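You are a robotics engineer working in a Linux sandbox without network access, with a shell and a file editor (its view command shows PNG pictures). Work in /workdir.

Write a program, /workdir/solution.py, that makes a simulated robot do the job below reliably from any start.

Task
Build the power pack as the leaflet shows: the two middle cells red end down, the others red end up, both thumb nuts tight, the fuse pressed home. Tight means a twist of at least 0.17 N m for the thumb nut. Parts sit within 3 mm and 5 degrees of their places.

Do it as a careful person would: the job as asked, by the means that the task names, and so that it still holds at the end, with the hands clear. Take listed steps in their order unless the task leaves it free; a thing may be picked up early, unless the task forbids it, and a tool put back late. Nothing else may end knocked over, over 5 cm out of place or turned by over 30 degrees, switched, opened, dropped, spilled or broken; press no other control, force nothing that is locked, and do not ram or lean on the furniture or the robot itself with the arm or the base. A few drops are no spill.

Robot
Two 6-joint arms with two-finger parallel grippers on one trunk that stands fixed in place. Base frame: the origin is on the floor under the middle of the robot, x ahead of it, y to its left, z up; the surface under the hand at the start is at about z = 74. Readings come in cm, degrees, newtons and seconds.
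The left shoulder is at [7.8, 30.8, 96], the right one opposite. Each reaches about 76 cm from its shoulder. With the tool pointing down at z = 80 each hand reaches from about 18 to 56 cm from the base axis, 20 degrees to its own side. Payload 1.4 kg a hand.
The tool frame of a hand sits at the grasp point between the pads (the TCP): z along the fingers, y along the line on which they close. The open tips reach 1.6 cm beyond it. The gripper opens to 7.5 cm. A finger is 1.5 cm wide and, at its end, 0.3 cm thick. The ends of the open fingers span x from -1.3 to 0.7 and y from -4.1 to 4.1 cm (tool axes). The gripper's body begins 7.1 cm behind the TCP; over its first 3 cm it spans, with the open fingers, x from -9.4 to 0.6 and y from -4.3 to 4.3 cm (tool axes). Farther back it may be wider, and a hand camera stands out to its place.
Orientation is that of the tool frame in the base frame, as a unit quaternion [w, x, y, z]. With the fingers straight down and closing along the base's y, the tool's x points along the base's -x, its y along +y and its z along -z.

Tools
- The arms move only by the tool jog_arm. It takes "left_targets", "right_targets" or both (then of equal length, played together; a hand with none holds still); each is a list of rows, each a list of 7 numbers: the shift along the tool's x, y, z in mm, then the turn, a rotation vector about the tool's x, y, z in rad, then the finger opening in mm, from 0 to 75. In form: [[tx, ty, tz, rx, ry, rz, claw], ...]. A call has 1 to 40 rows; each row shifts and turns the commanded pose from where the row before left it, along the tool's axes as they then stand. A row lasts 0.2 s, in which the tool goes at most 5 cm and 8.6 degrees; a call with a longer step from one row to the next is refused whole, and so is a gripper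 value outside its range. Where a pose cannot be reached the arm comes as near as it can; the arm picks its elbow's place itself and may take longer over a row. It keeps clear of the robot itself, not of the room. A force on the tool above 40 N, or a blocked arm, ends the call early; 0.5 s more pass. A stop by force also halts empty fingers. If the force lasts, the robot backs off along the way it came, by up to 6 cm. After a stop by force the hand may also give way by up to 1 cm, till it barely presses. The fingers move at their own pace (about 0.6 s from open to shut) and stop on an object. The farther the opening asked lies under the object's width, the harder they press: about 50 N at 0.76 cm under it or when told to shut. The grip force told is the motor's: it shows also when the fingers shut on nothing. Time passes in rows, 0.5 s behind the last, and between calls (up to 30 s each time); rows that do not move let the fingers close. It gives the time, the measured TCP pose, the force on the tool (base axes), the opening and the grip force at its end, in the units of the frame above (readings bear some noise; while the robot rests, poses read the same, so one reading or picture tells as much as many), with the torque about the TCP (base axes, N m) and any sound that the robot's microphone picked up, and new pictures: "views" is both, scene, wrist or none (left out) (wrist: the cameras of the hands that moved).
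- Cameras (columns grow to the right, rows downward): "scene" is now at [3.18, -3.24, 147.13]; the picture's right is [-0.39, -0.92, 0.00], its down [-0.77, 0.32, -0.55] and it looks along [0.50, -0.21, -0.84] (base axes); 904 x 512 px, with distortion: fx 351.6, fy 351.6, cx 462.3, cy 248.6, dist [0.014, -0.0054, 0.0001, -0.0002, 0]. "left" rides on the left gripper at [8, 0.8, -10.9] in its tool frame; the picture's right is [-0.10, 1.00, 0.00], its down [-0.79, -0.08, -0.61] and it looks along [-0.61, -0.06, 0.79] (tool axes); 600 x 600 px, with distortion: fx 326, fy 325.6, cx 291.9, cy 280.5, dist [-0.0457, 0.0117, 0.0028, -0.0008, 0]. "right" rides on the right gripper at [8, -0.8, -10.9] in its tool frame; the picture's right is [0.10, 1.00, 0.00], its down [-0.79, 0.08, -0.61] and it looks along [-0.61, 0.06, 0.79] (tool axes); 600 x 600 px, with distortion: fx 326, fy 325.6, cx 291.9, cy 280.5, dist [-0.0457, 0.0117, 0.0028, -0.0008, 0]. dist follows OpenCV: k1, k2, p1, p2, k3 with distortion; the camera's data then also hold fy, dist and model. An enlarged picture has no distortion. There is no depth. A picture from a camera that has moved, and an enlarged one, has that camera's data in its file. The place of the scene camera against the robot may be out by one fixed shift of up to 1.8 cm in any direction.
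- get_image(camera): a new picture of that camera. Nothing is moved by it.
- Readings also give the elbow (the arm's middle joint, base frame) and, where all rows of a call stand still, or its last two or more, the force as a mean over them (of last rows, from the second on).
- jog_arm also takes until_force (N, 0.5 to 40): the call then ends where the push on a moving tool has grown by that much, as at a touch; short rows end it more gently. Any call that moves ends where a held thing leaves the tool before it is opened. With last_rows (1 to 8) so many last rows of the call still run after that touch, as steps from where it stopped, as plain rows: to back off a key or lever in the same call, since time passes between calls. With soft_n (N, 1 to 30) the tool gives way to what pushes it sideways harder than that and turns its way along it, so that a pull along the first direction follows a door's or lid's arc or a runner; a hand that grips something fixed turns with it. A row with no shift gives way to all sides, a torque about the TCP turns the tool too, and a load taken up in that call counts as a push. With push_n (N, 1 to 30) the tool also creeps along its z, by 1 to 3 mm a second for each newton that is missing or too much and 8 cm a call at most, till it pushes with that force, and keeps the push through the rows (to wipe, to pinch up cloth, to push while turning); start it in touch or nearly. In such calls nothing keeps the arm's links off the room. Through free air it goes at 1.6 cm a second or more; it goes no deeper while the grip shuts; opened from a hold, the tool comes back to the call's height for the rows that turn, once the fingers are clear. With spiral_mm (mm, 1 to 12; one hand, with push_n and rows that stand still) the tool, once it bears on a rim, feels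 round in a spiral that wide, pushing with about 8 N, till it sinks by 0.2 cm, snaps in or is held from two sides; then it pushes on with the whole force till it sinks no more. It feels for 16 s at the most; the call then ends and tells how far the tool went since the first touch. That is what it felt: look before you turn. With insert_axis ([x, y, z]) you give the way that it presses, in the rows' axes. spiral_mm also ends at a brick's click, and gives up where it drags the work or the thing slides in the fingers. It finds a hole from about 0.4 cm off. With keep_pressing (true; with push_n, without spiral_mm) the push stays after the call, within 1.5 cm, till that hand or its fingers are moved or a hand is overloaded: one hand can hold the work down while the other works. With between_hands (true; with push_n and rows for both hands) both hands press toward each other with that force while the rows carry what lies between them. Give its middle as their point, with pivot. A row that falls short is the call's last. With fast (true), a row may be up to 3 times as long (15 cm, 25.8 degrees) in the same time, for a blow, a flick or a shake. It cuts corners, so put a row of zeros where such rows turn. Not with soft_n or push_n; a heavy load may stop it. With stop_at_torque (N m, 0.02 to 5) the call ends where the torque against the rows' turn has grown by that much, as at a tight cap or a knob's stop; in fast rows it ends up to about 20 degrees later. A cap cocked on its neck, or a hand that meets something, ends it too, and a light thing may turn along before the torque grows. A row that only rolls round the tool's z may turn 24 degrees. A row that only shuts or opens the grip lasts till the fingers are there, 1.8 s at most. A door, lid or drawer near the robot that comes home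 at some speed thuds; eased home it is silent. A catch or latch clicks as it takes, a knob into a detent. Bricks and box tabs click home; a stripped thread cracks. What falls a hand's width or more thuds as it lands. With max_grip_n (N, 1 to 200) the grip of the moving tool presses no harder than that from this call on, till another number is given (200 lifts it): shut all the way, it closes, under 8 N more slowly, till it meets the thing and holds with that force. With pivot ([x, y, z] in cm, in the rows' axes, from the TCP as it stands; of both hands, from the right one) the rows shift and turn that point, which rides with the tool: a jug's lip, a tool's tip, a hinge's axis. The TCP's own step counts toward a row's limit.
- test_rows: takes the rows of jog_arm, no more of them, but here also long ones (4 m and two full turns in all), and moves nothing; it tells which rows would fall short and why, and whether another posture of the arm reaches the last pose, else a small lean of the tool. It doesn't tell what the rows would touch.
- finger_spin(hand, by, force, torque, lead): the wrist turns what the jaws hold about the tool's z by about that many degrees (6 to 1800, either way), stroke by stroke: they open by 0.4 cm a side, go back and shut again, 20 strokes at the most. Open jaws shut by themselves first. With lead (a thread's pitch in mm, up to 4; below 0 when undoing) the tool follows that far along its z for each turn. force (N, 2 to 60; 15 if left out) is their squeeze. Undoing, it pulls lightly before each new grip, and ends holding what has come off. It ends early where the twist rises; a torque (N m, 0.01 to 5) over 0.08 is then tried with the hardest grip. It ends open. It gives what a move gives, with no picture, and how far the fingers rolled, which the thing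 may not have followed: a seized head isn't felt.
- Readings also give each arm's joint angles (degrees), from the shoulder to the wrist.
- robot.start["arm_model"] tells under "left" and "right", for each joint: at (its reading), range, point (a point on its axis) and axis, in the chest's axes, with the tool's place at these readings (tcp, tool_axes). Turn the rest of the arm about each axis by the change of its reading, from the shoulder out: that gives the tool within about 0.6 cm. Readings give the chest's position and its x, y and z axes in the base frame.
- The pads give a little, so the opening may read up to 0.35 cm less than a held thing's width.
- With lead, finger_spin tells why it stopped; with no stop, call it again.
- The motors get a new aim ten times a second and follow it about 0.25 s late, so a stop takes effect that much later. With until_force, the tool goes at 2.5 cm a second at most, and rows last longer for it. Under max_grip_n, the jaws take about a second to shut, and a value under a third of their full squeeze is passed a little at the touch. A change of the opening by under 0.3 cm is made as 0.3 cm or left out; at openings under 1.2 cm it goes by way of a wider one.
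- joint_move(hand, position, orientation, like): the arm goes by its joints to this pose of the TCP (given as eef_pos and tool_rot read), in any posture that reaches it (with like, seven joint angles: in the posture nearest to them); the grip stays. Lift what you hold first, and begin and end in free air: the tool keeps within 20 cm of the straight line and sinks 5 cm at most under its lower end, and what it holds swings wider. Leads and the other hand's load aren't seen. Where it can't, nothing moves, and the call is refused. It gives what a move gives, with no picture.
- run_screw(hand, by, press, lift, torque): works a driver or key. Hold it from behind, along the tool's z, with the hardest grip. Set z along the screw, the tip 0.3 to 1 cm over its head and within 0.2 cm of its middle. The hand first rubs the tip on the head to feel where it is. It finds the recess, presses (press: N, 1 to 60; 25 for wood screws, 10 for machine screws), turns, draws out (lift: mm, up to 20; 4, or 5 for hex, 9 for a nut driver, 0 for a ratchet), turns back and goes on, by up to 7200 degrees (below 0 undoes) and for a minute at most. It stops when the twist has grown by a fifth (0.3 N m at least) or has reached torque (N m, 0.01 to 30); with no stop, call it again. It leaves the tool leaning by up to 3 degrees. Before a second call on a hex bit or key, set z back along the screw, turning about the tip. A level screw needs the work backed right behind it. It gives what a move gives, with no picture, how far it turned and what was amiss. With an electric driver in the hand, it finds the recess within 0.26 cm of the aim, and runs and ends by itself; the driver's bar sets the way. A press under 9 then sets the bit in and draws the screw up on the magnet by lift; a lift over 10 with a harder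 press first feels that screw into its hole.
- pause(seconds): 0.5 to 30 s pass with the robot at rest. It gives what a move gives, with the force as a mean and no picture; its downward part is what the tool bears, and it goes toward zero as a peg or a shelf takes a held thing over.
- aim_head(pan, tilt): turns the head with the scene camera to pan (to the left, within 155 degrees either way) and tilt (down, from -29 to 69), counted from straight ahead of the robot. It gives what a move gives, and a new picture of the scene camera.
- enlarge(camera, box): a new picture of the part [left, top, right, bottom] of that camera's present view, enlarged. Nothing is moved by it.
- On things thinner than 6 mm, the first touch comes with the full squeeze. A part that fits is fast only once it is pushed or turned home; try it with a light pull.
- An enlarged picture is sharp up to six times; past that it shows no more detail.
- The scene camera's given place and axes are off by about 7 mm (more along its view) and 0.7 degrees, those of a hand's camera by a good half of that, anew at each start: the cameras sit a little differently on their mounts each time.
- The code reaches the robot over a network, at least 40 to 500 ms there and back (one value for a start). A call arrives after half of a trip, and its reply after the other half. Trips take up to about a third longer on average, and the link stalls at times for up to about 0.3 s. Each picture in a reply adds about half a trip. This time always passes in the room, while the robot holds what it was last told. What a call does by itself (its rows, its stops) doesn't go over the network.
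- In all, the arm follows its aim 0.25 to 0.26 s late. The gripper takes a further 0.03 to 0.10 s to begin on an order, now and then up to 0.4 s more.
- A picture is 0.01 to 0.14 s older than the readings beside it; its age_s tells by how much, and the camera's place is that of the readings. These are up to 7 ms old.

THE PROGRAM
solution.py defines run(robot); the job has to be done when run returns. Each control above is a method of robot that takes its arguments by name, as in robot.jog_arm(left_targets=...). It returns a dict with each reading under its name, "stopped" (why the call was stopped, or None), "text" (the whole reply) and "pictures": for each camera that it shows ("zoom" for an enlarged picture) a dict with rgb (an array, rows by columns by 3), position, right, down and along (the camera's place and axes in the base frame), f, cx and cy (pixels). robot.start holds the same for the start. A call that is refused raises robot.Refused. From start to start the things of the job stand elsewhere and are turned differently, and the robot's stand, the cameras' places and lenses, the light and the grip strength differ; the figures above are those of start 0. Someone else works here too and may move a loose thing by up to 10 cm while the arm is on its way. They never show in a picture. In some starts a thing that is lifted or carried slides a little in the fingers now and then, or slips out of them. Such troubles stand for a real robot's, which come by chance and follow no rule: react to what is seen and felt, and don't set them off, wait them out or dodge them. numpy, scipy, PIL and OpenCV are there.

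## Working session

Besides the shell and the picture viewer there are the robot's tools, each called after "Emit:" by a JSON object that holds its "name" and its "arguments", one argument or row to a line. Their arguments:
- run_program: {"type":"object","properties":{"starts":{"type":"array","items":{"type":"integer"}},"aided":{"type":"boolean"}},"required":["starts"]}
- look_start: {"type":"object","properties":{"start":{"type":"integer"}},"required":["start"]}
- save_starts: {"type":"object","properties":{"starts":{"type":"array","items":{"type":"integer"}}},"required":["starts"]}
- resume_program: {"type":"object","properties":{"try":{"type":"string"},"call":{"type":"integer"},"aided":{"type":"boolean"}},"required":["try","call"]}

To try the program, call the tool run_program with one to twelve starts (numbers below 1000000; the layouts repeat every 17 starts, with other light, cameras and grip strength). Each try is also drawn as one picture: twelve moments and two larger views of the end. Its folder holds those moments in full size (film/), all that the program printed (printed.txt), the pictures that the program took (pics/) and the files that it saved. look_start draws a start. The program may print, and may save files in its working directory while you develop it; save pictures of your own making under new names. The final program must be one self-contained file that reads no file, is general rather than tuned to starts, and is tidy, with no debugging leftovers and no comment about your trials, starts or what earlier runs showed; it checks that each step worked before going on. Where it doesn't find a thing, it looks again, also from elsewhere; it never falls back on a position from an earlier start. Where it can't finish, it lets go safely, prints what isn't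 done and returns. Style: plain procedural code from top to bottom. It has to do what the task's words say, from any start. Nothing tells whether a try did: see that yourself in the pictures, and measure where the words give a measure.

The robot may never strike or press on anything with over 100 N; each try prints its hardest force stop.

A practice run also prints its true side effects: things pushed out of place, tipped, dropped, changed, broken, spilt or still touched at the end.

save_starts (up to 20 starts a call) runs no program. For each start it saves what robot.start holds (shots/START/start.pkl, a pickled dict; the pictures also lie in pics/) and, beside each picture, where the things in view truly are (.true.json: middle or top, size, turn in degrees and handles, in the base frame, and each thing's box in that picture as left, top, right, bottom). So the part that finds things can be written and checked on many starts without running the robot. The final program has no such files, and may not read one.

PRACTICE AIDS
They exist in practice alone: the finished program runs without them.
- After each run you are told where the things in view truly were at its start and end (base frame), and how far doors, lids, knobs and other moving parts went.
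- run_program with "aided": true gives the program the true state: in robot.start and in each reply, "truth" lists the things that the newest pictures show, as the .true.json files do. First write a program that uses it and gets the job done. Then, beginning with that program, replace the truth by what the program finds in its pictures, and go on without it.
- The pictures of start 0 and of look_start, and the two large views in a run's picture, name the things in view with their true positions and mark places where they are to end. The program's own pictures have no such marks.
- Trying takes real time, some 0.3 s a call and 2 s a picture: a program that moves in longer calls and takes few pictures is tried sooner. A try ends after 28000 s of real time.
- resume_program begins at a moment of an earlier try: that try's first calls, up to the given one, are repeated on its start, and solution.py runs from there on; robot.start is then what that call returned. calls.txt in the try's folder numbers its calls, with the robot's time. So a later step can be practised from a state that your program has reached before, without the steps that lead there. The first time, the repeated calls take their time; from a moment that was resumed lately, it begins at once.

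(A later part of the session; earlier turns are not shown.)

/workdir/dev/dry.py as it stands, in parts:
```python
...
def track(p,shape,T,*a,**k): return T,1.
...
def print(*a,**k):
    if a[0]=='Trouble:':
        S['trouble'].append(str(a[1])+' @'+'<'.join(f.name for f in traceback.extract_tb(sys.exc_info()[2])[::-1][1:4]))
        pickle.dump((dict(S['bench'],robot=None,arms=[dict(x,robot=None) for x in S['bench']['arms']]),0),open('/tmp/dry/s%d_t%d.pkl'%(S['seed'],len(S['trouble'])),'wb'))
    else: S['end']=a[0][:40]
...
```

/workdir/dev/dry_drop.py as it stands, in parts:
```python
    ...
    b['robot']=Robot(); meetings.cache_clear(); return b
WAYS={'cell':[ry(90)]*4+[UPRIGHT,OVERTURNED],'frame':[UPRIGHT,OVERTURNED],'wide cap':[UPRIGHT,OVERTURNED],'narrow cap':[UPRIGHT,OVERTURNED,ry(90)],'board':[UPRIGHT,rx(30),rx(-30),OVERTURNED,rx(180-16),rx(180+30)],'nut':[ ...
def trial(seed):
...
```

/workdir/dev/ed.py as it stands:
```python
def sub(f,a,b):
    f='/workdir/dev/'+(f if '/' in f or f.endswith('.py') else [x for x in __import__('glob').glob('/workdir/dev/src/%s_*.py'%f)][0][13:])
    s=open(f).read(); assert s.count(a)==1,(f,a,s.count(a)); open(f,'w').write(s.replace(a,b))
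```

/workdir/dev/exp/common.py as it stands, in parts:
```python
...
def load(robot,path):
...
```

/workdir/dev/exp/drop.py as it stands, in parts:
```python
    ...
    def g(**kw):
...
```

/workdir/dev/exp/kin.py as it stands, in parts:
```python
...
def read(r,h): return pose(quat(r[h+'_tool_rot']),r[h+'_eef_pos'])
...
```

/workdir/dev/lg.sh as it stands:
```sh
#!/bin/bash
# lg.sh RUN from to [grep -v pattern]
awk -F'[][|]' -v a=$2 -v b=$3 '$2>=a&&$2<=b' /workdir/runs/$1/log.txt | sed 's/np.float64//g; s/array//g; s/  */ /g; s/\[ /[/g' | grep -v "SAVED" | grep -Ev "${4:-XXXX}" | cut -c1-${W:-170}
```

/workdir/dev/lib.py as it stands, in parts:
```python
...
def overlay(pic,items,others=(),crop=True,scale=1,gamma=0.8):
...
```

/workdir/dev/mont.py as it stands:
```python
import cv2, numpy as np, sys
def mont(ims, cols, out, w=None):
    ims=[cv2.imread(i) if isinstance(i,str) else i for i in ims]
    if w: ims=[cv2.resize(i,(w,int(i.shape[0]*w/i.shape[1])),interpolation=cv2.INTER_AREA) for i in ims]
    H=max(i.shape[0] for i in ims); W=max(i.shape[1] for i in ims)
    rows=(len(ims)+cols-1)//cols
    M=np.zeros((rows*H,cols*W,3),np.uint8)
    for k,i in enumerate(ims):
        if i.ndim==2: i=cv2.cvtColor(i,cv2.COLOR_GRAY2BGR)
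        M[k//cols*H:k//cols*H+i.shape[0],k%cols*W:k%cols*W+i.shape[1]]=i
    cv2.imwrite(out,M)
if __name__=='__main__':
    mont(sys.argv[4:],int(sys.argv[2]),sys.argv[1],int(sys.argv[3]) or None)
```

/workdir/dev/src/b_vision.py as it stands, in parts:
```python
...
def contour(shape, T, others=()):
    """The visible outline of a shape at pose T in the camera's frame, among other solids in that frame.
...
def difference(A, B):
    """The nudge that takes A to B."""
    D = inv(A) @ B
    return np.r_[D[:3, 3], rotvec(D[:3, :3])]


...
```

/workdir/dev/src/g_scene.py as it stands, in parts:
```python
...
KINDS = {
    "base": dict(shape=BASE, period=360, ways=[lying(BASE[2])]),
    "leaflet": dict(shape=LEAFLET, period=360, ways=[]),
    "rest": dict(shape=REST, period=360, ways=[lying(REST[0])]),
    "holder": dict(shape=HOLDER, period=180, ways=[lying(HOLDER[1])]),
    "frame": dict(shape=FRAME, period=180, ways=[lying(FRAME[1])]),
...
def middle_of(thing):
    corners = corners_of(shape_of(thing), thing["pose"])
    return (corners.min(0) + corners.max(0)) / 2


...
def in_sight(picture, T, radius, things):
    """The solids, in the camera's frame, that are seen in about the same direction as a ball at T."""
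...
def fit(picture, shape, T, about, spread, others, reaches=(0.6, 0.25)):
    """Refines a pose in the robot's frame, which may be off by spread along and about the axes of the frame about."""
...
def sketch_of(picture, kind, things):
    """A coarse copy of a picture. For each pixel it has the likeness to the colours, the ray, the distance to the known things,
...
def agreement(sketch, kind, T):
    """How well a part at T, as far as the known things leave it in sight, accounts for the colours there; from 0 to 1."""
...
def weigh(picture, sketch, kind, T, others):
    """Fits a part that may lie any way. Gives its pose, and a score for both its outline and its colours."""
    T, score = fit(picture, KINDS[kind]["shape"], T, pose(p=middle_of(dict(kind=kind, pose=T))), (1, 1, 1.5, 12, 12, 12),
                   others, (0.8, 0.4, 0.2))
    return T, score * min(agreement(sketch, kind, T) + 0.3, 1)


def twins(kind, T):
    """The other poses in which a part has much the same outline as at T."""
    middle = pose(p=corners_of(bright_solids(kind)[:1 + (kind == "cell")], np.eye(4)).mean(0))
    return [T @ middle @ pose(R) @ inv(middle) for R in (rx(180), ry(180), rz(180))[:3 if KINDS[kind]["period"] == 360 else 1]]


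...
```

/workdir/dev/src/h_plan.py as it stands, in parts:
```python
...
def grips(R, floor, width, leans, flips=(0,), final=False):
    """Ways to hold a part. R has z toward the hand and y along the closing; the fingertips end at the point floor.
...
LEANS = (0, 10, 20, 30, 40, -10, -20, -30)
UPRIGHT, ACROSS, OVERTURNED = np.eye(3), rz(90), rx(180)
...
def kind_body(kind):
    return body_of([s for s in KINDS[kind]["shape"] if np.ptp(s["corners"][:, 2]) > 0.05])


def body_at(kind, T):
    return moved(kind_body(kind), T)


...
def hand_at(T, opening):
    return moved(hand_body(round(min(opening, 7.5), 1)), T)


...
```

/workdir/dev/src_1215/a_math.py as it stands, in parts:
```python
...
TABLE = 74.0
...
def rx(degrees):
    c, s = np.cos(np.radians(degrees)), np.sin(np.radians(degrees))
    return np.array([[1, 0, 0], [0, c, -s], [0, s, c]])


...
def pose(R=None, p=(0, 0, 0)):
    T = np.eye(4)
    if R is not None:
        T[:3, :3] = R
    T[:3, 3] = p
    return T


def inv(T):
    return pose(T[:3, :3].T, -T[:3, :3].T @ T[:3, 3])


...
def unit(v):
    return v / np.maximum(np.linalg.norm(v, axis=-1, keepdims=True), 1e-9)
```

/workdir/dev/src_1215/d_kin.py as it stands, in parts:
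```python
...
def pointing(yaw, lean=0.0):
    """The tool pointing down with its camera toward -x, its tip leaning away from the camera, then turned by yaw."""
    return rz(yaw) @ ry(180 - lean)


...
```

Emit:
{"name": "resume_program", "arguments": {
  "try": "048_start11",
  "call": 415,
  "aided": true
}}

```text
start 11: the program ran to its end; ended at 2380 s after 624 calls; force stops 0; side effects: none; picture: runs/050_start11/film.png
truly, at the start (base frame, cm): pack base middle [55.7, 0.2, 78.9], turned -167.0 degrees; cell middle [64.0, 22.8, 77.2], turned -36.0 degrees; cell middle [57.3, 16.6, 77.6], turned -98.0 degrees; cell middle [56.6, 12.0, 77.6], turned -98.0 degrees; cell middle [52.6, 21.9, 77.6], turned -98.0 degrees; cell middle [51.9, 17.3, 77.6], turned -98.0 degrees; cell middle [37.3, -0.4, 77.2], turned 151.0 degrees; spacer frame middle [40.7, 14.6, 74.4], turned -93.0 degrees; wide contact cap middle [44.6, -20.4, 74.6], turned 151.0 degrees; narrow contact cap middle [61.6, -13.4, 74.6], turned 8.0 degrees; protection board middle [43.7, -32.9, 75.4], turned -72.0 degrees; thumb nut middle [33.7, -24.3, 74.7], turned 82.0 degrees; thumb nut middle [38.2, -6.4, 74.7], turned -63.0 degrees; fuse middle [48.3, -16.4, 74.4], turned 114.0 degrees; blue plug middle [38.1, 41.5, 74.6], turned -90.0 degrees; white plug middle [37.9, 37.0, 74.6], turned -90.0 degrees
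truly, at the end (base frame, cm): pack base middle [40.5, -10.8, 78.9], turned -136.0 degrees; cell middle [37.4, -11.5, 78.5], turned -160.0 degrees; cell middle [39.8, -13.9, 78.5], turned -45.0 degrees; cell middle [43.7, -10.1, 78.5], turned 135.0 degrees; cell middle [39.3, -9.6, 78.5], turned -65.0 degrees; cell middle [41.2, -7.7, 78.5], turned 144.0 degrees; cell middle [41.7, -12.0, 78.5], turned 121.0 degrees; spacer frame middle [40.6, -10.8, 80.6], turned -135.0 degrees; wide contact cap middle [41.5, -9.9, 81.7], turned 44.0 degrees; narrow contact cap middle [38.6, -12.7, 81.7], turned 44.0 degrees; protection board middle [40.6, -10.8, 82.4], turned -136.0 degrees; thumb nut middle [38.6, -14.8, 83.7], turned 145.0 degrees; thumb nut middle [44.5, -6.9, 83.3], turned -132.0 degrees; fuse middle [48.8, -17.1, 74.4], turned 116.0 degrees; board rest middle [54.6, -22.8, 75.0], turned -89.0 degrees; blue plug middle [38.1, 41.5, 74.6], turned -90.0 degrees
[1005] INJECT down narrow cap row 8 of 12 [ 38.5 -14.7  83.6]
[1007] T: something has slipped out of the right hand
[1078] INJECT side board row 1 of 11 [ 39.1 -15.9  88.9]
[1079] T: something has slipped out of the right hand
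[1166] T: the board is not where it was
[1293] INJECT trim nut row 4 of 11 [43.9 -7.7 86.3]
[1295] T: something has slipped out of the right hand
[1990] INJECT down nut row 7 of 11 [ 36.6 -14.6  86.4]
[1992] T: something has slipped out of the right hand
[2180] T: the nut is not where it was
[2244] T: the nut is not where it was
[2317] T: the nut is not where it was
[2380] T: the nut is not where it was
sist2(bench,action,*d)
  File "solution.py", line 2676, in persist
    log('==',action.__name__,d and d[0]['name']); ok=_persist(bench,action,*d)
                                                     ~~~~~~~~^^^^^^^^^^^^^^^^^
  File "solution.py", line 2460, in persist
    clear_hands(bench)
    ~~~~~~~~~~~^^^^^^^
  File "solution.py", line 2696, in clear_hands
    if DBG['troubles']>4: raise RuntimeError('given up')
                          ^^^^^^^^^^^^^^^^^^^^^^^^^^^^^^
RuntimeError: given up
```

Emit:
{"name": "resume_program", "arguments": {
  "try": "049_start12",
  "call": 351,
  "aided": true
}}

```text
start 12: the program ran to its end; ended at 1322 s after 229 calls; force stops 0; side effects: bp board is still touched; picture: runs/051_start12/film.png
truly, at the start (base frame, cm): pack base middle [46.6, -2.9, 78.9], turned -95.0 degrees; cell middle [59.2, 20.4, 77.2], turned -17.0 degrees; cell middle [50.8, 16.9, 77.6], turned -60.0 degrees; cell middle [58.1, 2.8, 77.2], turned -175.0 degrees; cell middle [43.8, 18.3, 77.6], turned -60.0 degrees; cell middle [46.1, 14.3, 77.6], turned -60.0 degrees; cell middle [35.0, 3.2, 77.2], turned -18.0 degrees; spacer frame middle [33.0, 17.9, 74.4], turned -99.0 degrees; wide contact cap middle [36.8, -23.0, 74.6], turned -159.0 degrees; narrow contact cap middle [57.3, -2.8, 74.6], turned 3.0 degrees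; protection board middle [50.8, -23.0, 75.9], turned 164.0 degrees; thumb nut middle [30.7, -12.0, 74.7], turned 113.0 degrees; thumb nut middle [35.8, -13.3, 74.7], turned 83.0 degrees; fuse middle [39.6, -35.6, 74.4], turned -25.0 degrees; blue plug middle [33.1, 41.5, 74.6], turned -90.0 degrees; white plug middle [32.9, 37.0, 74.6], turned -90.0 degrees
truly, at the end (base frame, cm): pack base middle [39.4, -8.8, 78.9], turned -140.0 degrees; cell middle [40.4, -5.8, 78.5], turned 39.0 degrees; cell middle [36.2, -9.2, 78.5], turned 88.0 degrees; cell middle [38.3, -7.5, 78.5], turned -108.0 degrees; spacer frame middle [39.4, -8.8, 80.6], turned -140.0 degrees; wide contact cap middle [40.4, -7.9, 81.7], turned -140.0 degrees; narrow contact cap middle [37.3, -10.5, 81.7], turned 40.0 degrees; protection board middle [39.7, -0.6, 92.7], turned -18.0 degrees; thumb nut middle [29.8, 0.3, 74.7], turned -52.0 degrees; thumb nut middle [30.8, 7.0, 74.7], turned 83.0 degrees; fuse middle [39.6, -35.6, 74.4], turned -25.0 degrees; cell holder middle [48.3, 15.7, 74.8], turned -60.0 degrees; board rest middle [48.6, -24.7, 75.0], turned -81.0 degrees; leaflet middle [72.3, 0.7, 87.3], turned -91.0 degrees; pink plug middle [33.2, 28.0, 74.5], turned -90.0 degrees; pink lead middle [45.5, 28.2, 74.3]
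[909] INJECT down narrow cap row 6 of 12 [37.2 -9.8 84.3]
[910] T: something has slipped out of the right hand
[1014] INJECT side board row 7 of 11 [38.7 -8.5 89.3]
[1015] T: something has slipped out of the right hand
[1145] T: the right hand does not see the board that it is to take
[1202] T: the right hand does not see the board that it is to take
[1263] T: the right hand does not see the board that it is to take
[1321] T: the right hand does not see the board that it is to take
sist2(bench,action,*d)
  File "solution.py", line 2676, in persist
    log('==',action.__name__,d and d[0]['name']); ok=_persist(bench,action,*d)
                                                     ~~~~~~~~^^^^^^^^^^^^^^^^^
  File "solution.py", line 2460, in persist
    clear_hands(bench)
    ~~~~~~~~~~~^^^^^^^
  File "solution.py", line 2696, in clear_hands
    if DBG['troubles']>4: raise RuntimeError('given up')
                          ^^^^^^^^^^^^^^^^^^^^^^^^^^^^^^
RuntimeError: given up
```

```bash
cd /workdir/dev; W=200 ./lg.sh 051_start12 405 520 "trim|pack score|TEXT|renew|locate (nut|fuse|holder|rest)" | head -70
```

```text
[405|939] hold narrow cap score [0.87, 0.88] change [-0. -0. -0. 0. 0. -0.] vs grip [0.32 0.02 0.4 -0.06 -10.37 -0.26] w 5.85
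[407|942] hold narrow cap score [0.88, 0.9] change [-0. -0. -0. -0. 0. 0.] vs grip [0.32 0.02 0.4 -0.06 -10.37 -0.26] w 5.85
[409|946] hold narrow cap score [0.89, 0.91] change [0. 0. -0. -0. -0. 0.] vs grip [0.32 0.02 0.4 -0.06 -10.37 -0.26] w 5.85
[410|949] ENTER narrow cap [0 0] False [0.43 -0.02 0.72 -0.16 -1.07 -0.42] [-5.3, -2.9, 3.3]
[413|954] hold narrow cap score [0.9, 0.91] change [-0. -0. -0. 0. 0. -0.] vs grip [0.32 0.02 0.4 -0.06 -10.37 -0.26] w 5.85
[415|958] hold narrow cap score [0.89, 0.9] change [-0. 0. 0. -0. 0. 0.] vs grip [0.32 0.02 0.4 -0.06 -10.37 -0.26] w 5.85
[417|962] hold narrow cap score [0.89, 0.9] change [-0. 0. 0. 0. -0. -0.] vs grip [0.32 0.02 0.4 -0.06 -10.37 -0.26] w 5.85
[418|965] ENTER narrow cap [0 0] False [0.48 -0.05 0.63 -0.21 -0.8 0.07] [-2.9, -0.7, 2.2]
[421|970] hold narrow cap score [0.83, 0.84] change [-0. -0. 0. -0. -0. -0.] vs grip [0.32 0.02 0.4 -0.06 -10.37 -0.26] w 5.85
[423|973] hold narrow cap score [0.83, 0.81] change [-0. -0. 0. 0. -0. 0.] vs grip [0.32 0.02 0.4 -0.06 -10.37 -0.26] w 5.85
[425|977] hold narrow cap score [0.84, 0.85] change [-0. 0. 0. -0. -0. -0.] vs grip [0.32 0.02 0.4 -0.06 -10.37 -0.26] w 5.85
[426|980] ENTER narrow cap [0.08 0. ] True [0.22 -0. 0.35 -0.23 -0.35 0.06] [-1.4, -0.2, 1.7]
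[427|982] SINK True [0.18 0.06 -0.07 0.05 -0.58 0.09] [-0.4, 0.4, 0.4]
[430|986] SEAT narrow cap [-0.03 0.02 -0.08] tilt 0.6 [0.82, 0.88]
[430|986] == seat_part board
[430|986] > pick_up board right
[433|993] locate board True [0.98] moved [-0.48 0.38 0.55] turn [1.58 0.35 0.39] at [49.69 -23.97 74.52]
[436|1000] grasp right board lean 20 miss [0.07 0.03 -0.04 0.01 0.34 -0.1 ] w 1.07 q [19. 58. 68. 54. 32. 29.]
[438|1002] hold board score [0.71, 0.95] change [-0.02 0.02 0.04 -0.19 -0.56 -0.8 ] vs grip [0.04 0.02 -0.01 -0.18 -0.22 -0.8 ] w 1.07
[441|1008] hold board score [0.92, 0.93] change [-0. 0. -0. 0. -0. 0.] vs grip [0.04 0.02 -0.01 -0.18 -0.22 -0.8 ] w 1.07
[444|1014] INJECT side board row 7 of 11 [38.7 -8.5 89.3]
[445|1015] TROUBLE something has slipped out of the right hand
[445|1015] at drive < move < glide < bring < place_part < seat_part < persist
[445|1015] > clear_hands
[452|1027] > survey
[457|1028] found [] missing ['board', 'nut']
[461|1039] SEEK board near [26.6 2.8 73.6] score 0.77 [22.1 2.8 79.3] up [0.23 -0.86 -0.46] cpu 8 TRUE [[27.3, 3.4, 74.9]]
[462|1039] SEEK nut near [29. -0. 74.] score 0.90 [29. -0. 74.9] up [0.02 0.02 1. ] cpu 1 TRUE [[29.8, 0.3, 74.7], [30.7, 6.9, 74.7]]
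[465|1062] SEEK board near [22.1 2.8 79.3] score 0.95 [26.6 3.1 75.2] up [0.08 -0.21 -0.97] cpu 6 TRUE [[27.3, 3.4, 74.9]]
[465|1062] SIZE board [22.1 2.8 79.3] to [26.74 2.48 74.47] up [0.08 -0.21 -0.97] TRUE [[27.3, 3.4, 74.9]]
[468|1078] SEEK nut near [29. -0. 74.9] score 0.66 [29. -0.4 75.2] up [0.01 0.06 1. ] cpu 1 TRUE [[29.8, 0.3, 74.7], [30.7, 6.9, 74.7]]
[468|1078] SIZE nut [29. -0. 74.9] to [29. -0.07 74.91] up [0.01 0.06 1. ] TRUE [[29.8, 0.3, 74.7]]
[468|1078] > pick_up board right
[470|1084] locate board True [0.6, 0.82, 0.58, 0.24] moved [-0.57 0.45 0.99] turn [-0.44 0.48 -0.65] at [26.06 3.24 76.65]
[473|1092] grasp right board lean 20 miss [-0.01 0.05 0.11 -0.21 -0.04 -0.32] w 4.88 q [60. 50. 84. 62. -9. -113.]
[475|1094] hold board score [0.61, 0.91] change [0.23 0.03 -0.07 0.21 -0.28 -0.13] vs grip [0.22 0.03 0.04 0.21 -0.33 -0.13] w 4.88
[475|1094] > put_down right board
[477|1103] hold board score [0.92, 0.92] change [0. -0. 0. 0. -0. 0.] vs grip [0.22 0.03 0.04 0.21 -0.33 -0.13] w 4.88
[480|1110] > pick_up board left
[484|1122] locate board True [0.92] moved [0.37 -0.16 -0.37] turn [0.16 -0.1 0.76] at [34.4 10.1 76.78]
[487|1129] grasp left board lean 20 miss [0.02 0. 0. 0.13 0.16 -0.09] w 4.88 q [-34. 26. 127. 7. 4. 11.]
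[489|1131] hold board score [0.7, 0.91] change [0.05 -0. 0.01 0.45 -0.01 -0.2 ] vs grip [0.07 -0. 0.01 0.45 0.15 -0.2 ] w 4.88
[489|1131] > hand_over left None
[492|1138] hold board score [0.91, 0.91] change [-0. 0. 0. 0. -0. 0.] vs grip [0.07 -0. 0.01 0.45 0.15 -0.2 ] w 4.88
[495|1145] TROUBLE the right hand does not see the board that it is to take
[495|1145] at hand_over < fetch < place_part < seat_part < persist
[495|1145] > clear_hands
[502|1161] > survey
[507|1162] found [] missing []
[507|1162] > put_down left
[509|1172] hold board score [0.91, 0.91] change [-0. 0. 0. 0. 0. 0.] vs grip [0.07 -0. 0.01 0.45 0.15 -0.2 ] w 4.88
[512|1179] > pick_up board left
[514|1182] locate board True [0.94] moved [-0.05 -0.04 0.12] turn [0.24 0.02 0.07] at [32.8 17.03 76.81]
[516|1188] grasp left board lean 0 miss [-0.07 0.11 -0.02 0.01 -0.08 -0.04] w 4.88 q [-34. 28. 125. 28. -0. 71.]
[518|1190] hold board score [0.96, 0.95] change [0. -0.02 0.01 0.12 -0.09 0.03] vs grip [-0.07 -0.02 -0.02 0.12 -0.17 0.03] w 4.88
[518|1190] > hand_over left None
```

```bash
cd /workdir/dev; W=200 ./lg.sh 050_start11 450 1100 "trim|pack score|TEXT|renew|locate (fuse|holder|rest)|swing|nut left|  hold " | head -120
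```

```text
[450|1046] SEAT narrow cap [0.02 0.02 0.03] tilt 1.0 [0.86, 0.94]
[450|1046] == seat_part board
[450|1046] > pick_up board right
[453|1052] locate board True [0.96] moved [0.16 0.05 -0.03] turn [-0.35 0.48 0.44] at [46.02 -37.9 73.92]
[458|1064] grasp right board lean 0 miss [-0.01 -0.19 -0.17 0.34 -0.03 0.12] w 3.33 q [-5. 42. 97. 42. 0. -95.]
[460|1066] hold board score [0.18, 0.98] change [0.12 -0.01 0.19 0.11 -1.79 -0.18] vs grip [0.11 -0.01 0.02 0.11 -1.83 -0.18] w 3.33
[462|1073] hold board score [0.93, 0.93] change [0. -0. -0. -0. -0. 0.] vs grip [0.11 -0.01 0.02 0.11 -1.83 -0.18] w 3.33
[465|1078] INJECT side board row 1 of 11 [39.1 -15.9 88.9]
[466|1079] TROUBLE something has slipped out of the right hand
[466|1079] at drive < move < glide < bring < place_part < seat_part < persist
[466|1079] > clear_hands
[473|1091] > survey
[478|1093] locate nut True [0.88] moved [0.37 -0.06 -0.09] turn [-0.04 0.21 -1.59] at [34.47 -24.34 73.84]
[478|1093] locate nut True [0.9] moved [0.45 -0.05 -0.1 ] turn [-0.18 -0.37 2.15] at [35.13 4.05 74.06]
[478|1093] found [] missing ['board', 'fuse']
[485|1108] SEEK board near [37.8 -21.9 76. ] score 0.99 [38.9 -20.6 79.7] up [0.18 0.78 -0.59] cpu 10 TRUE [[38.4, -20.7, 79.7]]
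[487|1141] SEEK board near [38.9 -20.6 79.7] score 0.52 [39.6 -20.5 79. ] up [-0.04 -0.82 0.56] cpu 4 TRUE [[38.4, -20.7, 79.7]]
[487|1141] SIZE board [38.9 -20.6 79.7] to [38.89 -20.62 79.65] up [0.18 0.78 -0.59] TRUE [[38.4, -20.7, 79.7]]
[487|1141] > drag board
[490|1151] locate board True [0.83, 0.77] moved [0.04 0.12 -0. ] turn [0.45 0.58 -0.05] at [38.66 -21.64 80.51]
[497|1166] locate board False [0.35, 0.12, 0.19, 0.16] moved [0. 0. 0.] turn [0. 0. 0.] at [43.17 -24.96 80.51]
[497|1166] TROUBLE the board is not where it was
[497|1166] at find_again < drag < take < fetch < place_part < seat_part < persist
[497|1166] > clear_hands
[503|1178] > survey
[508|1179] locate nut True [0.89] moved [0.27 -0.47 -0.04] turn [-0.05 -0.05 -0.36] at [34.36 -24.76 73.89]
[508|1179] locate nut True [0.91] moved [0.44 -0.06 -0.11] turn [0. -0.16 0.9 ] at [35.12 4.04 74.06]
[508|1179] found [] missing ['board', 'fuse']
[512|1187] SEEK board near [41.3 -22.3 74.1] score 0.98 [41.5 -22.8 75.8] up [0.24 -0.51 0.83] cpu 7 TRUE [[41.0, -23.1, 75.5]]
[514|1208] SEEK board near [41.5 -22.8 75.8] score 0.92 [41.4 -22.9 75.8] up [0.23 -0.52 0.82] cpu 5 TRUE [[41.0, -23.1, 75.5]]
[514|1208] SIZE board [41.5 -22.8 75.8] to [41.39 -22.81 75.72] up [0.23 -0.52 0.82] TRUE [[41.0, -23.1, 75.5]]
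[514|1208] > pick_up board right
[516|1217] locate board True [0.91] moved [0.12 -0.19 -0.08] turn [-0.66 0.2 0.18] at [41.17 -22.24 74.18]
[519|1224] grasp right board lean 10 miss [-0.14 -0.08 -0.06 0.7 0.08 -0.61] w 1.11 q [-4. 49. 92. 47. -37. -27.]
[521|1226] hold board score [0.79, 0.91] change [0.02 -0. -0.08 0.83 0.31 -0.28] vs grip [-0.11 -0. -0.13 0.83 0.39 -0.27] w 1.11
[524|1232] hold board score [0.82, 0.91] change [0.04 0.02 -0.04 0.65 0.05 -0.04] vs grip [-0.08 0.02 -0.18 1.48 0.44 -0.31] w 1.11
[527|1239] hold board score [0.95, 0.95] change [0. 0. 0. 0. 0. -0.] vs grip [-0.08 0.02 -0.18 1.48 0.44 -0.31] w 1.11
[529|1243] hold board score [0.9, 0.9] change [0. -0. 0. -0. -0. 0.] vs grip [-0.08 0.02 -0.18 1.48 0.44 -0.31] w 1.11
[530|1246] ENTER board [0 0] True [0.12 -0.12 2.2 -0.51 -0.85 0.02] [-4.8, -2.5, -2.1]
[532|1251] SINK True [-0.07 -0.02 0.12 -0.09 -0.16 0.03] [0.0, 0.7, 2.2]
[535|1255] SEAT board [-0.01 0.03 -0.01] tilt 0.8 [0.77, 0.96, 0.96, 0.95, 0.95, 0.65]
[535|1255] == seat_part thumb nut 1
[535|1255] > pick_up nut right
[538|1265] locate nut True [0.98] moved [-0.04 -0.27 0.11] turn [0.48 -0.12 4.33] at [34.06 -24.55 74.04]
[542|1274] grasp right nut lean 10 miss [-0.09 0.21 -0.19 -0.25 -0.07 0.05] w 2.16 q [9. 25. 131. 23. 10. 77.]
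[544|1276] hold nut score [0.94, 1.0] change [-0.01 -0.01 0.03 -0.16 0.48 0.11] vs grip [-0.1 -0.01 -0.15 -0.16 0.41 0.11] w 2.16
[546|1282] hold nut score [0.96] change [0. 0. 0. -0. 0. -0.] vs grip [-0.1 -0.01 -0.15 -0.16 0.41 0.11] w 2.16
[549|1288] hold nut score [0.84, 0.84] change [-0. -0. 0. 0. 0. 0.] vs grip [-0.1 -0.01 -0.15 -0.16 0.41 0.11] w 2.16
[550|1291] SOUND thud
[553|1295] TROUBLE something has slipped out of the right hand
[553|1295] > clear_hands
[560|1308] > survey
[565|1309] locate nut True [0.88] moved [0.45 -0.06 -0.11] turn [-0.09 -0.31 1.95] at [35.12 4.05 74.05]
[565|1309] found [] missing ['fuse', 'nut']
[569|1317] SEEK nut near [56.5 1.7 74. ] score 0.77 [55.8 1.9 75.3] up [-0.14 0.36 0.92] cpu 1 TRUE [[55.5, 1.4, 75.1]]
[572|1330] SEEK nut near [55.8 1.9 75.3] score 0.90 [56. 2.4 75.6] up [1. 0.05 -0. ] cpu 1 TRUE [[55.5, 1.4, 75.1]]
[572|1330] SIZE nut [55.8 1.9 75.3] to [56. 1.88 75.18] up [1. 0.05 -0. ] TRUE [[55.5, 1.4, 75.1]]
[572|1330] > pick_up nut right
[576|1344] locate nut True [0.94] moved [0.49 -0.06 0.14] turn [-0.14 0.49 -3.26] at [35.16 4.04 74.31]
[579|1351] grasp right nut lean 0 miss [-0.02 -0.05 -0.15 -0.01 0.11 -0.2 ] w 2.17 q [54. 59. 68. 54. -0. -50.]
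[581|1353] hold nut score [0.77, 0.99] change [-0.03 0.01 -0.01 0.06 -0.41 0.09] vs grip [-0.05 0.01 -0.15 0.06 -0.3 0.09] w 2.17
[583|1361] hold nut score [0.87, 0.89] change [-0. 0. 0. -0. 0. -0.] vs grip [-0.05 0.01 -0.15 0.06 -0.3 0.09] w 2.17
[586|1367] hold nut score [0.9, 0.88] change [0. 0. 0. -0. -0. 0.] vs grip [-0.05 0.01 -0.15 0.06 -0.3 0.09] w 2.17
[588|1371] hold nut score [0.87, 0.89] change [0. -0. 0. -0. -0. 0.] vs grip [-0.05 0.01 -0.15 0.06 -0.3 0.09] w 2.17
[590|1375] hold nut score [0.87, 0.88] change [0. 0. -0. -0. 0. 0.] vs grip [-0.05 0.01 -0.15 0.06 -0.3 0.09] w 2.16
[591|1378] ENTER thumb nut 1 [0 0] True [0.09 -0.15 0.07 -0.45 -0.53 0.21] [-5.2, -2.6, -0.9]
[592|1380] SINK True [0.06 -0.11 0.08 -0.21 -0.19 0.05] [-0.6, -0.7, 0.5]
[595|1384] SEAT nut [-0.01 -0.11 0.12] tilt 2.0 [0.72, 0.73]
[595|1384] == g thumb nut 1
[595|1384] > tighten thumb nut 1
[778|1826] == seat_part thumb nut 2
[778|1826] > drag nut
[782|1839] locate nut True [0.98] moved [-0.11 0.11 0.05] turn [0.26 -2.93 0.32] at [55.18 1.94 75.23]
[789|1853] locate nut True [0.98] moved [0.59 -0.49 0.04] turn [0.71 0.09 -0.15] at [57.87 1.53 75.28]
[789|1853] > drag nut
[791|1856] locate nut True [0.98] moved [-0.14 -0.18 0. ] turn [0.8 -0.03 -0.65] at [57.72 1.35 75.28]
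[798|1869] locate nut True [0.98] moved [0.33 -0.65 0.02] turn [1.72 0.8 0.03] at [60.12 1.06 75.3 ]
[798|1869] > drag nut
[801|1874] locate nut True [0.96] moved [-0.07 -0.15 0.07] turn [-1.11 0.95 0.82] at [60.05 0.91 75.37]
[808|1887] locate nut True [0.96] moved [0.29 -0.83 -0.02] turn [1.57 0.35 1.3 ] at [62.42 0.36 75.34]
[808|1887] > drag nut
[811|1890] locate nut True [0.97] moved [-0.07 -0.12 0.03] turn [0.24 -0.1 0.36] at [62.35 0.24 75.38]
[818|1904] locate nut True [0.96] moved [2.22 0.02 -0.09] turn [0.8 -0.62 -1.46] at [62.47 0.09 75.29]
[818|1904] > drag nut
[822|1909] locate nut True [0.98] moved [0.33 0.12 0.27] turn [-0.2 0.68 0.61] at [62.8 0.21 75.56]
[829|1922] locate nut True [0.48, 0.54, 0.37, 0.95] moved [1.24 0.27 -1.35] turn [-32.57 -88.21 62.48] at [61.95 0.25 74.21]
[833|1928] locate nut True [0.93] moved [0.02 0.25 -0.01] turn [-0.19 -0.27 2.7 ] at [61.98 0.51 74.2 ]
[838|1940] grasp left nut lean 40 miss [0.05 0.08 0. -0.01 -0.01 -0.02] w 2.3 q [-28. 68. 55. 16. 1. 1.]
[840|1942] hold nut score [0.54, 0.81] change [0.04 0.02 0.01 0.1 0.05 -0.11] vs grip [0.08 0.02 0.01 0.1 0.04 -0.11] w 2.3
[840|1942] > put_down left nut
[842|1951] hold nut score [0.86, 0.87] change [-0. 0. 0. 0. 0. 0.] vs grip [0.08 0.02 0.01 0.1 0.04 -0.11] w 2.3
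[845|1958] > pick_up nut right
[849|1968] locate nut True [0.95] moved [0.23 0.22 0.04] turn [-0.4 0.31 0.86] at [35.54 3.02 74.23]
[852|1975] grasp right nut lean 0 miss [-0.14 -0.02 -0.05 -0.04 -0.07 0.08] w 2.3 q [44. 58. 69. 53. 0. 43.]
[854|1978] hold nut score [0.71, 1.0] change [-0.04 -0.01 -0.03 -0.16 0.25 0.01] vs grip [-0.17 -0.01 -0.08 -0.16 0.17 0.01] w 2.3
[856|1982] hold nut score [0.89, 0.89] change [0. 0. -0. 0. 0. 0.] vs grip [-0.17 -0.01 -0.08 -0.16 0.17 0.01] w 2.3
[860|1990] INJECT down nut row 7 of 11 [36.6 -14.6 86.4]
[861|1992] TROUBLE something has slipped out of the right hand
[861|1992] at drive < hover < enter < enter < place_part < seat_part < persist
[861|1992] > clear_hands
[868|2004] > survey
[873|2005] found [] missing ['fuse', 'nut']
[877|2014] SEEK nut near [48.8 -19.2 76. ] score 0.68 [37.6 -13. 83.9] up [0.47 0.88 0.04] cpu 1 TRUE []
[881|2023] SEEK nut near [48.1 -17.1 74.4] score 0.55 [47.5 -17.1 76.2] up [-0.72 -0.49 -0.49] cpu 1 TRUE []
[882|2023] SEEK nut near [44.4 -9.1 76. ] score 0.60 [37.7 -13.4 83.9] up [-0.48 -0.88 -0.03] cpu 2 TRUE [[37.1, -13.7, 83.7], [44.5, -6.9, 83.3]]
[883|2023] SEEK nut near [56. -22.9 76. ] score 0.00 cpu 1 TRUE []
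[887|2037] SEEK nut near [37.6 3.6 74.4] score 0.74 [37.7 -13.5 83.8] up [0.53 0.84 0.09] cpu 1 TRUE []
[889|2050] SEEK nut near [37.7 -13.5 83.8] score 0.85 [37.6 -13.2 84.1] up [0.5 0.86 0.01] cpu 2 TRUE [[37.1, -13.7, 83.7]]
[889|2050] SIZE nut [37.7 -13.5 83.8] to [37.84 -13.29 83.77] up [0.5 0.86 0.01] TRUE [[37.1, -13.7, 83.7]]
[889|2050] > drag nut
[891|2056] locate nut True [0.87] moved [0.18 -0.09 -0.33] turn [0.39 0.76 -2.41] at [37.56 -14.13 83.44]
[898|2071] locate nut True [0.88] moved [-4.57 2.49 -0.05] turn [2.87 0.44 -2.84] at [37.85 -14.44 83.39]
[898|2071] > drag nut
[901|2076] locate nut True [0.6, 0.36] moved [0.03 -0.19 0.16] turn [-1.57 -8.09 -0.74] at [37.88 -14.63 83.55]
[908|2092] locate nut True [0.62, 0.36, 0.18] moved [-4.68 2.59 -0.2 ] turn [4.37 4.68 -5.97] at [37.97 -14.96 83.35]
[908|2092] > drag nut
[911|2102] locate nut True [0.7, 0.68] moved [0.06 0.1 0.5 ] turn [-4.34 6.92 0.79] at [38.03 -14.86 83.85]
[918|2118] locate nut True [0.74, 0.71, 0.74] moved [-4.04 1.8 0.11] turn [-0.19 -1.57 -0.98] at [38.93 -15.69 83.95]
[918|2118] > drag nut
[920|2122] locate nut True [0.67, 0.37] moved [-0.05 0.11 0.01] turn [1.08 -0.29 -0.87] at [38.88 -15.59 83.97]
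```

```bash
cd /workdir/dev; cat > t_tr.py <<'EOF'
exec(open('/workdir/dev/lib.py').read())
ims=[]
for f in sys.argv[1:]:
    t=pickle.load(open('/workdir/runs/%s.pkl'%f,'rb'))[-1]
    T,s=track(*t); print(f,s,difference(t[2],T))
    ims.append(overlay(t[0],[(t[1],inv(t[0]['frame'])@t[2]),(t[1],inv(t[0]['frame'])@T)],crop=False))
mont(ims,2,'a.png',560)
EOF
ls ../runs/051_start12/tracks*; python3 t_tr.py 051_start12/tracks495 $(cd ../runs; ls 051_start12/tracks5[2-4]*.pkl | head -1 | sed 's/.pkl//')
```

```text
../runs/051_start12/tracks388.pkl
../runs/051_start12/tracks445.pkl
../runs/051_start12/tracks495.pkl
../runs/051_start12/tracks523.pkl
../runs/051_start12/tracks552.pkl
../runs/051_start12/tracks580.pkl
051_start12/tracks495 0.4193688229996815 [ 0.07  0.1   0.13  0.01  0.   -0.  ]
051_start12/tracks523 0.396854561899084 [-0.14 -0.03  0.31 -0.    0.01 -0.  ]
```

View /workdir/dev/a.png

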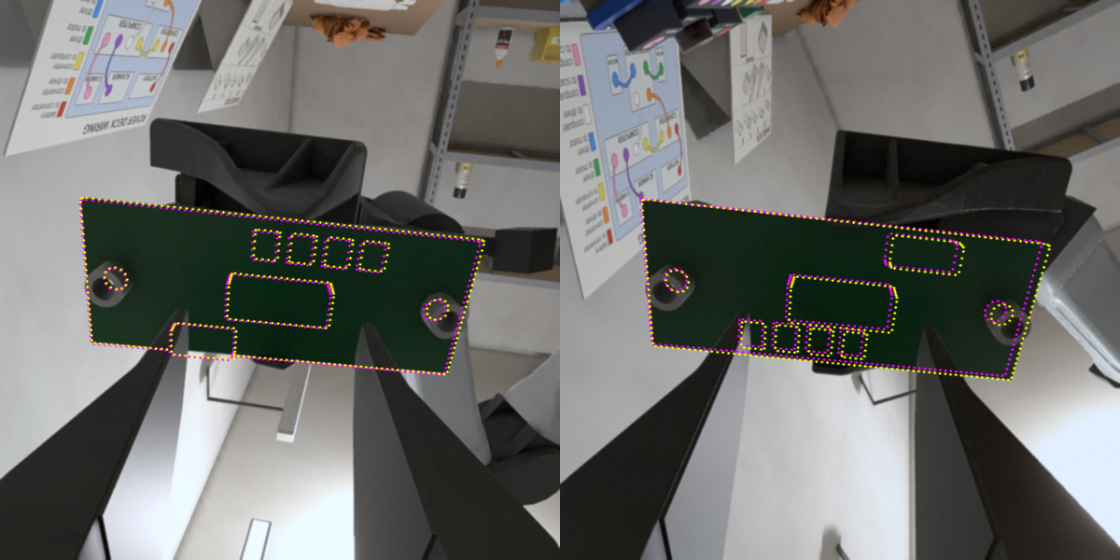

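```bash
cd /workdir/dev; cat > e3.py <<'EOF'
from ed import sub
sub('g','''def weigh(picture, sketch, kind, T, others):
    """Fits a part that may lie any way. Gives its pose, and a score for both its outline and its colours."""
    T, score = fit(picture, KINDS[kind]["shape"], T, pose(p=middle_of(dict(kind=kind, pose=T))), (1, 1, 1.5, 12, 12, 12),
                   others, (0.8, 0.4, 0.2))
    return T, score * min(agreement(sketch, kind, T) + 0.3, 1)
''','''def fit_freely(picture, kind, T, others):
    return fit(picture, KINDS[kind]["shape"], T, pose(p=middle_of(dict(kind=kind, pose=T))), (1, 1, 1.5, 12, 12, 12), others, (0.8, 0.4, 0.2))
''')
sub('g','''    sketch, others = sketch_of(picture, kind, things), in_sight(picture, T, 10, things)
    options = [(T, weigh(picture, sketch, kind, T, others)[1] + 0.1)] + [weigh(picture, sketch, kind, A, others) for A in twins(kind, T)]
    return max(options, key=lambda option: option[1])[0]
''','''    sketch, others, merits = sketch_of(picture, kind, things), in_sight(picture, T, 10, things), []
    fits = [fit_freely(picture, kind, A, others) for A in [T] + twins(kind, T)]
    for A, score in fits:
        detail = len(contour(KINDS[kind]["shape"], inv(picture["frame"]) @ A, others)[0])
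        merits.append(score * agreement(sketch, kind, A) * detail ** 0.3)
    return fits[np.argmax(merits)][0] if max(merits) > 1.1 * merits[0] else T
''')
sub('g','''        T, score = weigh(picture, sketch, kind, T, others)
        body = body_at(kind, T)
''','''        T, score = fit_freely(picture, kind, T, others)
        body, score = body_at(kind, T), score * min(agreement(sketch, kind, T) + 0.3, 1)
''')
sub('i','''    if part.get("fallen"):
        part["pose"] = true_side''','''    if "fallen" in part:
        part["pose"] = true_side''')
sub('i','''    part.update(askew=False, fallen=False)
''','''    part.update({flag: False for flag in ("askew", "fallen") if flag in part})
''')
sub('h','''    "nut": grips(UPRIGHT, (0, 0, 0.25), 2.38, LEANS, final=True) + grips(OVERTURNED, (0, 0, 1.27), 2.38, LEANS),''',
'''    "nut": grips(UPRIGHT, (0, 0, 0.25), 2.38, LEANS, final=True) + grips(OVERTURNED, (0, 0, 1.27), 2.38, LEANS)
           + [dict(g, cost=g["cost"] + 1) for g in grips(rx(55) @ ACROSS, (0, 0.5, 0.55), 2.38, (0, 15, 30, -15), (0, 180))],''')
sub('h','''    for _, shift in sorted(options, key=lambda option: option[0])[:4]:
        touches = []
''','''    for cost, shift in sorted(options, key=lambda option: option[0])[:4]:
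        touches, behind = [], (cost > 50) * unit(shift) * (np.ptp(body["points"] @ unit(shift)) / 2 + 0.9)
''')
sub('h','''pointing(0, lean), top)''','''pointing(0, lean), top - behind)''')
sub('h','''    As a last resort, it is a shift that may topple the part."""''','''    As a last resort, it is a push from behind that may topple the part."""''')
EOF
python3 e3.py; cat > t_side.py <<'EOF'
exec(open('/workdir/dev/lib.py').read())
for f in sorted(glob.glob('/workdir/runs/0%s*/seek*.pkl'%sys.argv[1])):
    pic,kind,things,place,T,s0=pickle.load(open(f,'rb')); pic['image']=pic['image'].astype(np.float32)
    if s0<.6 or kind=='frame': continue
    sketch, others = sketch_of(pic, kind, things), in_sight(pic, T, 10, things); out=[]
    for A in [T]+twins(kind,T):
        A,s=fit_freely(pic,kind,A,others); n=len(contour(KINDS[kind]["shape"], inv(pic["frame"]) @ A, others)[0]); a=agreement(sketch,kind,A)
        out.append('[up%.1f %.2f %.2f %d = %.1f]'%(A[2,2],s,a,n,s*a*n**.3))
    print(f[14:-4],kind,*out,flush=True)
EOF
export OMP_NUM_THREADS=1; python3 t_side.py '4[89]'; python3 t_side.py '5'
```

```text
048_start11/seek360 wide cap [up-1.0 0.95 0.62 41 = 1.8] [up1.0 0.48 0.32 82 = 0.6]
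048_start11/seek362 wide cap [up-1.0 0.96 0.91 118 = 3.7] [up1.0 0.55 0.37 204 = 1.0]
048_start11/seek445 narrow cap [up1.0 0.93 0.77 152 = 3.2] [up-1.0 0.86 0.52 79 = 1.6]
048_start11/seek447 narrow cap [up-1.0 0.80 0.44 92 = 1.4] [up1.0 0.77 0.58 152 = 2.0]
049_start12/seek304 wide cap [up1.0 0.97 0.91 204 = 4.4] [up-1.0 0.99 0.48 118 = 2.0]
049_start12/seek306 wide cap [up1.0 0.98 0.87 204 = 4.2] [up-1.0 0.96 0.44 118 = 1.8]
049_start12/seek323 wide cap [up1.0 0.94 0.91 204 = 4.2] [up-1.0 0.89 0.49 118 = 1.8]
049_start12/seek325 wide cap [up1.0 0.99 0.89 204 = 4.4] [up-1.0 0.97 0.45 118 = 1.8]
049_start12/seek406 narrow cap [up1.0 0.83 0.71 152 = 2.6] [up-1.0 0.71 0.52 92 = 1.4]
049_start12/seek408 narrow cap [up-0.8 0.83 0.42 64 = 1.2] [up1.0 0.75 0.72 125 = 2.3]
050_start11/seek1000 nut [up-0.0 0.73 0.80 58 = 2.0] [up-0.0 0.65 0.87 81 = 2.1]
050_start11/seek1028 nut [up-0.3 0.81 0.73 55 = 2.0] [up0.3 0.65 0.78 60 = 1.7]
050_start11/seek1030 nut [up-0.0 0.70 0.80 58 = 1.9] [up-0.0 0.65 0.85 81 = 2.1]
050_start11/seek446 narrow cap [up1.0 0.94 0.72 152 = 3.1] [up-1.0 0.91 0.52 92 = 1.8]
050_start11/seek485 board [up-0.6 0.99 0.73 159 = 3.3] [up0.6 0.92 0.87 307 = 4.4] [up0.6 0.64 0.83 337 = 3.0] [up-0.6 0.90 0.73 174 = 3.1]
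050_start11/seek512 board [up0.8 0.98 0.71 131 = 3.0] [up-0.8 0.48 0.69 135 = 1.4] [up-0.8 0.48 0.63 130 = 1.3] [up0.8 0.85 0.67 132 = 2.5]
050_start11/seek514 board [up0.8 0.92 0.90 362 = 4.8] [up-0.8 0.89 0.81 180 = 3.4] [up-0.8 0.89 0.81 180 = 3.4] [up0.8 0.63 0.84 378 = 3.1]
050_start11/seek569 nut [up0.9 0.79 0.97 82 = 2.9] [up-0.9 0.91 0.85 68 = 2.7]
050_start11/seek572 nut [up-0.0 0.89 0.80 75 = 2.6] [up0.0 0.75 0.69 66 = 1.8]
050_start11/seek877 nut [up0.0 0.53 0.75 71 = 1.4] [up-0.0 0.51 0.73 75 = 1.4]
050_start11/seek882 nut [up-0.0 0.61 0.77 76 = 1.7] [up0.0 0.62 0.71 61 = 1.5]
050_start11/seek887 nut [up0.1 0.72 0.75 54 = 1.8] [up-0.1 0.70 0.84 66 = 2.1]
050_start11/seek889 nut [up0.0 0.74 0.83 75 = 2.3] [up0.0 0.79 0.71 75 = 2.0]
050_start11/seek964 nut [up-0.3 0.83 0.74 53 = 2.0] [up0.3 0.63 0.81 62 = 1.8]
050_start11/seek966 nut [up-0.0 0.73 0.82 58 = 2.0] [up-0.0 0.67 0.86 80 = 2.1]
050_start11/seek992 nut [up0.8 0.63 0.68 45 = 1.4] [up-0.8 0.54 0.63 51 = 1.1]
050_start11/seek998 nut [up-0.3 0.76 0.78 47 = 1.9] [up0.3 0.68 0.79 59 = 1.8]
051_start12/seek461 board [up-0.5 0.83 0.62 139 = 2.3] [up0.5 0.50 0.66 247 = 1.7] [up0.5 0.53 0.66 293 = 1.9] [up-0.4 0.68 0.63 157 = 2.0]
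051_start12/seek462 nut [up1.0 0.90 0.93 54 = 2.8] [up-1.0 0.88 0.79 40 = 2.1]
051_start12/seek465 board [up-1.0 0.96 0.80 174 = 3.6] [up1.0 0.97 0.89 332 = 4.9] [up1.0 0.69 0.83 345 = 3.3] [up-1.0 0.88 0.80 189 = 3.4]
051_start12/seek468 nut [up1.0 0.64 0.76 82 = 1.8] [up-1.0 0.62 0.70 68 = 1.5]
```

```bash
cd /workdir/dev; sed -i "s/'nut':\[UPRIGHT,OVERTURNED,rx(35)\]/'nut':[UPRIGHT,OVERTURNED,rx(35),rx(90),rx(90),rx(90)]/; s/,rx(180+30)\]/]/; s/'fuse':\[rx(90),rx(90),OVERTURNED,ry(90)\]/'fuse':[rx(90)]/" dry_drop.py; export OMP_NUM_THREADS=1; (KS=[10,11] timeout 400 python3 dry_drop.py 300-319 -v > /tmp/d1.txt 2>&1 &); timeout 400 python3 dry.py 0-16 > /tmp/d2.txt 2>&1; sleep 2; cut -c1-200 /tmp/d1.txt;  cut -c1-150 /tmp/d2.txt
```

```text
300 thumb nut 1 way 4 gap 3.0 OK  Rnu10. [] 0s
301 thumb nut 1 way 2 gap 2.3 OK  Lnu0v Rnu0. [] 1s
302 thumb nut 2 way 4 gap 3.0 OK  Lnu0v Rnu0. [] 1s
303 thumb nut 1 way 1 gap 1.8 OK  Lnu0 Rnu-10. [] 2s
304 thumb nut 2 way 3 gap 3.0 OK  DRAGr[-3.  0.] DRAGr[-11.  -4.] Rnu30v Rnu10. ['drag nut', 'there is no place to put the nut down @put_down<put_down<fetch'] 2s
305 thumb nut 1 way 4 gap 3.0 OK  Rnu0v Rnu0. [] 1s
306 thumb nut 2 way 0 gap 0.6 OK  Rnu0. [] 0s
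307 thumb nut 2 way 3 gap 3.0 OK  Rnu15v Rnu0. ['there is no place to put the nut down @put_down<put_down<fetch'] 1s
308 thumb nut 2 way 4 gap 0.2 OK  DRAGr[3. 1.] Lnu0v Lnu30. ['drag nut'] 1s
309 thumb nut 2 way 1 gap 2.3 OK  Lnu0 Rnu-10. [] 2s
310 thumb nut 1 way 3 gap 3.0 OK  Rnu0. [] 0s
311 thumb nut 1 way 0 gap 1.3 OK  Lnu0. [] 1s
312 thumb nut 1 way 3 gap 3.0 OK  Rnu10. [] 0s
313 thumb nut 1 way 3 gap 3.0 OK  Lnu0v Rnu10. [] 1s
314 thumb nut 1 way 5 gap 0.7 OK  Rnu10. [] 0s
315 thumb nut 2 way 4 gap 0.1 OK  DRAGl[ 6. -5.] Rnu0v Rnu0. ['drag nut'] 2s
316 thumb nut 1 way 5 gap 0.1 OK  Rnu0. [] 0s
317 thumb nut 1 way 5 gap 0.2 OK  Rnu15v Rnu10. [] 1s
318 thumb nut 1 way 5 gap 0.2 OK  Rnu0. [] 0s
319 thumb nut 2 way 1 gap 1.0 OK  Rnu-10 Lnu20. [] 1s
20 of 20
0 The pack is built. cpu 17 (route 2) sim 964 room 18 24
1 The pack is built. cpu 14 (route 2) sim 995 room 16 25
2 The pack is built. cpu 17 (route 2) sim 903 room 11 22
3 The pack is built. cpu 15 (route 2) sim 875 room 10 21
4 The pack is built. cpu 26 (route 2) sim 921 room 17 23
5 The pack is built. cpu 32 (route 2) sim 973 room 9 24
6 The pack is built. cpu 26 (route 2) sim 1000 room 13 25
7 The pack is built. cpu 24 (route 2) sim 938 room 7 24
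8 The pack is built. cpu 20 (route 2) sim 931 room 14 23
9 The pack is built. cpu 15 (route 2) sim 894 room 17 20
10 The pack is built. cpu 36 (route 2) sim 1041 room 8 28
11 The pack is built. cpu 24 (route 2) sim 1020 room 13 26
12 The pack is built. cpu 25 (route 2) sim 961 room 17 24
13 The pack is built. cpu 21 (route 2) sim 984 room 19 25
14 The pack is built. cpu 13 (route 2) sim 896 room 14 20
15 The pack is built. cpu 26 (route 2) sim 1002 room 13  Rce0v Lnu0v Lnu0v Rba30 [36,-2,87 a0.5] Rce-10 Lce20. Lce-10 Rce0. Lce0. Lce10. Lce0. Lce30. 
    T1 x1 drag fuse
16 The pack is built. cpu 15 (route 2) sim 890 room 10 23
```

```bash
cd /workdir/dev; cat > /tmp/t.py <<'EOF'
exec(open('/workdir/dev/lib.py').read())
for flip in (0,180):
  for lean in (-30,-15,-8,0,8,15,22,30):
    g=grips(rx(55) @ ACROSS, (0, 0.5, 0.55), 2.38, (lean,), (flip,))[0]; out=[]
    for R in (rx(90),rx(-90),rx(35),rx(-35),rx(0)):
        pts=kind_body('nut')['points']@R.T; T=pose(R,(40,0,TABLE-pts[:,2].min()))
        if (R@g['up'])[2]>.68: out.append('%.0f: tilt %.0f low %.2f'%(np.degrees(np.arccos(R[2,2])),np.degrees(np.arcsin((T@g['tool'])[2,0])),hand_at(T@g['tool'],3.8)['low'][2]-TABLE))
    print(flip,lean,out)
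EOF
python3 /tmp/t.py
```

```text
0 -30 ['90: tilt 65 low -4.65', '35: tilt 10 low 0.62']
0 -15 ['90: tilt 50 low -1.71', '35: tilt -5 low 0.54']
0 -8 ['90: tilt 43 low -0.27', '35: tilt -12 low 0.46']
0 0 ['90: tilt 35 low 0.53', '35: tilt -20 low 0.36']
0 8 ['90: tilt 27 low 0.67', '35: tilt -28 low 0.42']
0 15 ['90: tilt 20 low 0.74', '35: tilt -35 low 0.46']
0 22 ['90: tilt 13 low 0.81', '35: tilt -42 low 0.51']
0 30 ['90: tilt 5 low 0.87', '35: tilt -50 low 0.07']
180 -30 ['90: tilt -5 low 0.78', '35: tilt 50 low -1.80']
180 -15 ['90: tilt -20 low 0.63', '35: tilt 35 low 0.45']
180 -8 ['90: tilt -27 low 0.57', '35: tilt 28 low 0.46']
180 0 ['90: tilt -35 low 0.49', '35: tilt 20 low 0.43']
180 8 ['90: tilt -43 low 0.55', '35: tilt 12 low 0.53']
180 15 ['90: tilt -50 low 0.11', '35: tilt 5 low 0.61']
180 22 ['90: tilt -57 low -1.59', '35: tilt -2 low 0.67']
180 30 ['90: tilt -65 low -3.48', '35: tilt -10 low 0.68']
```

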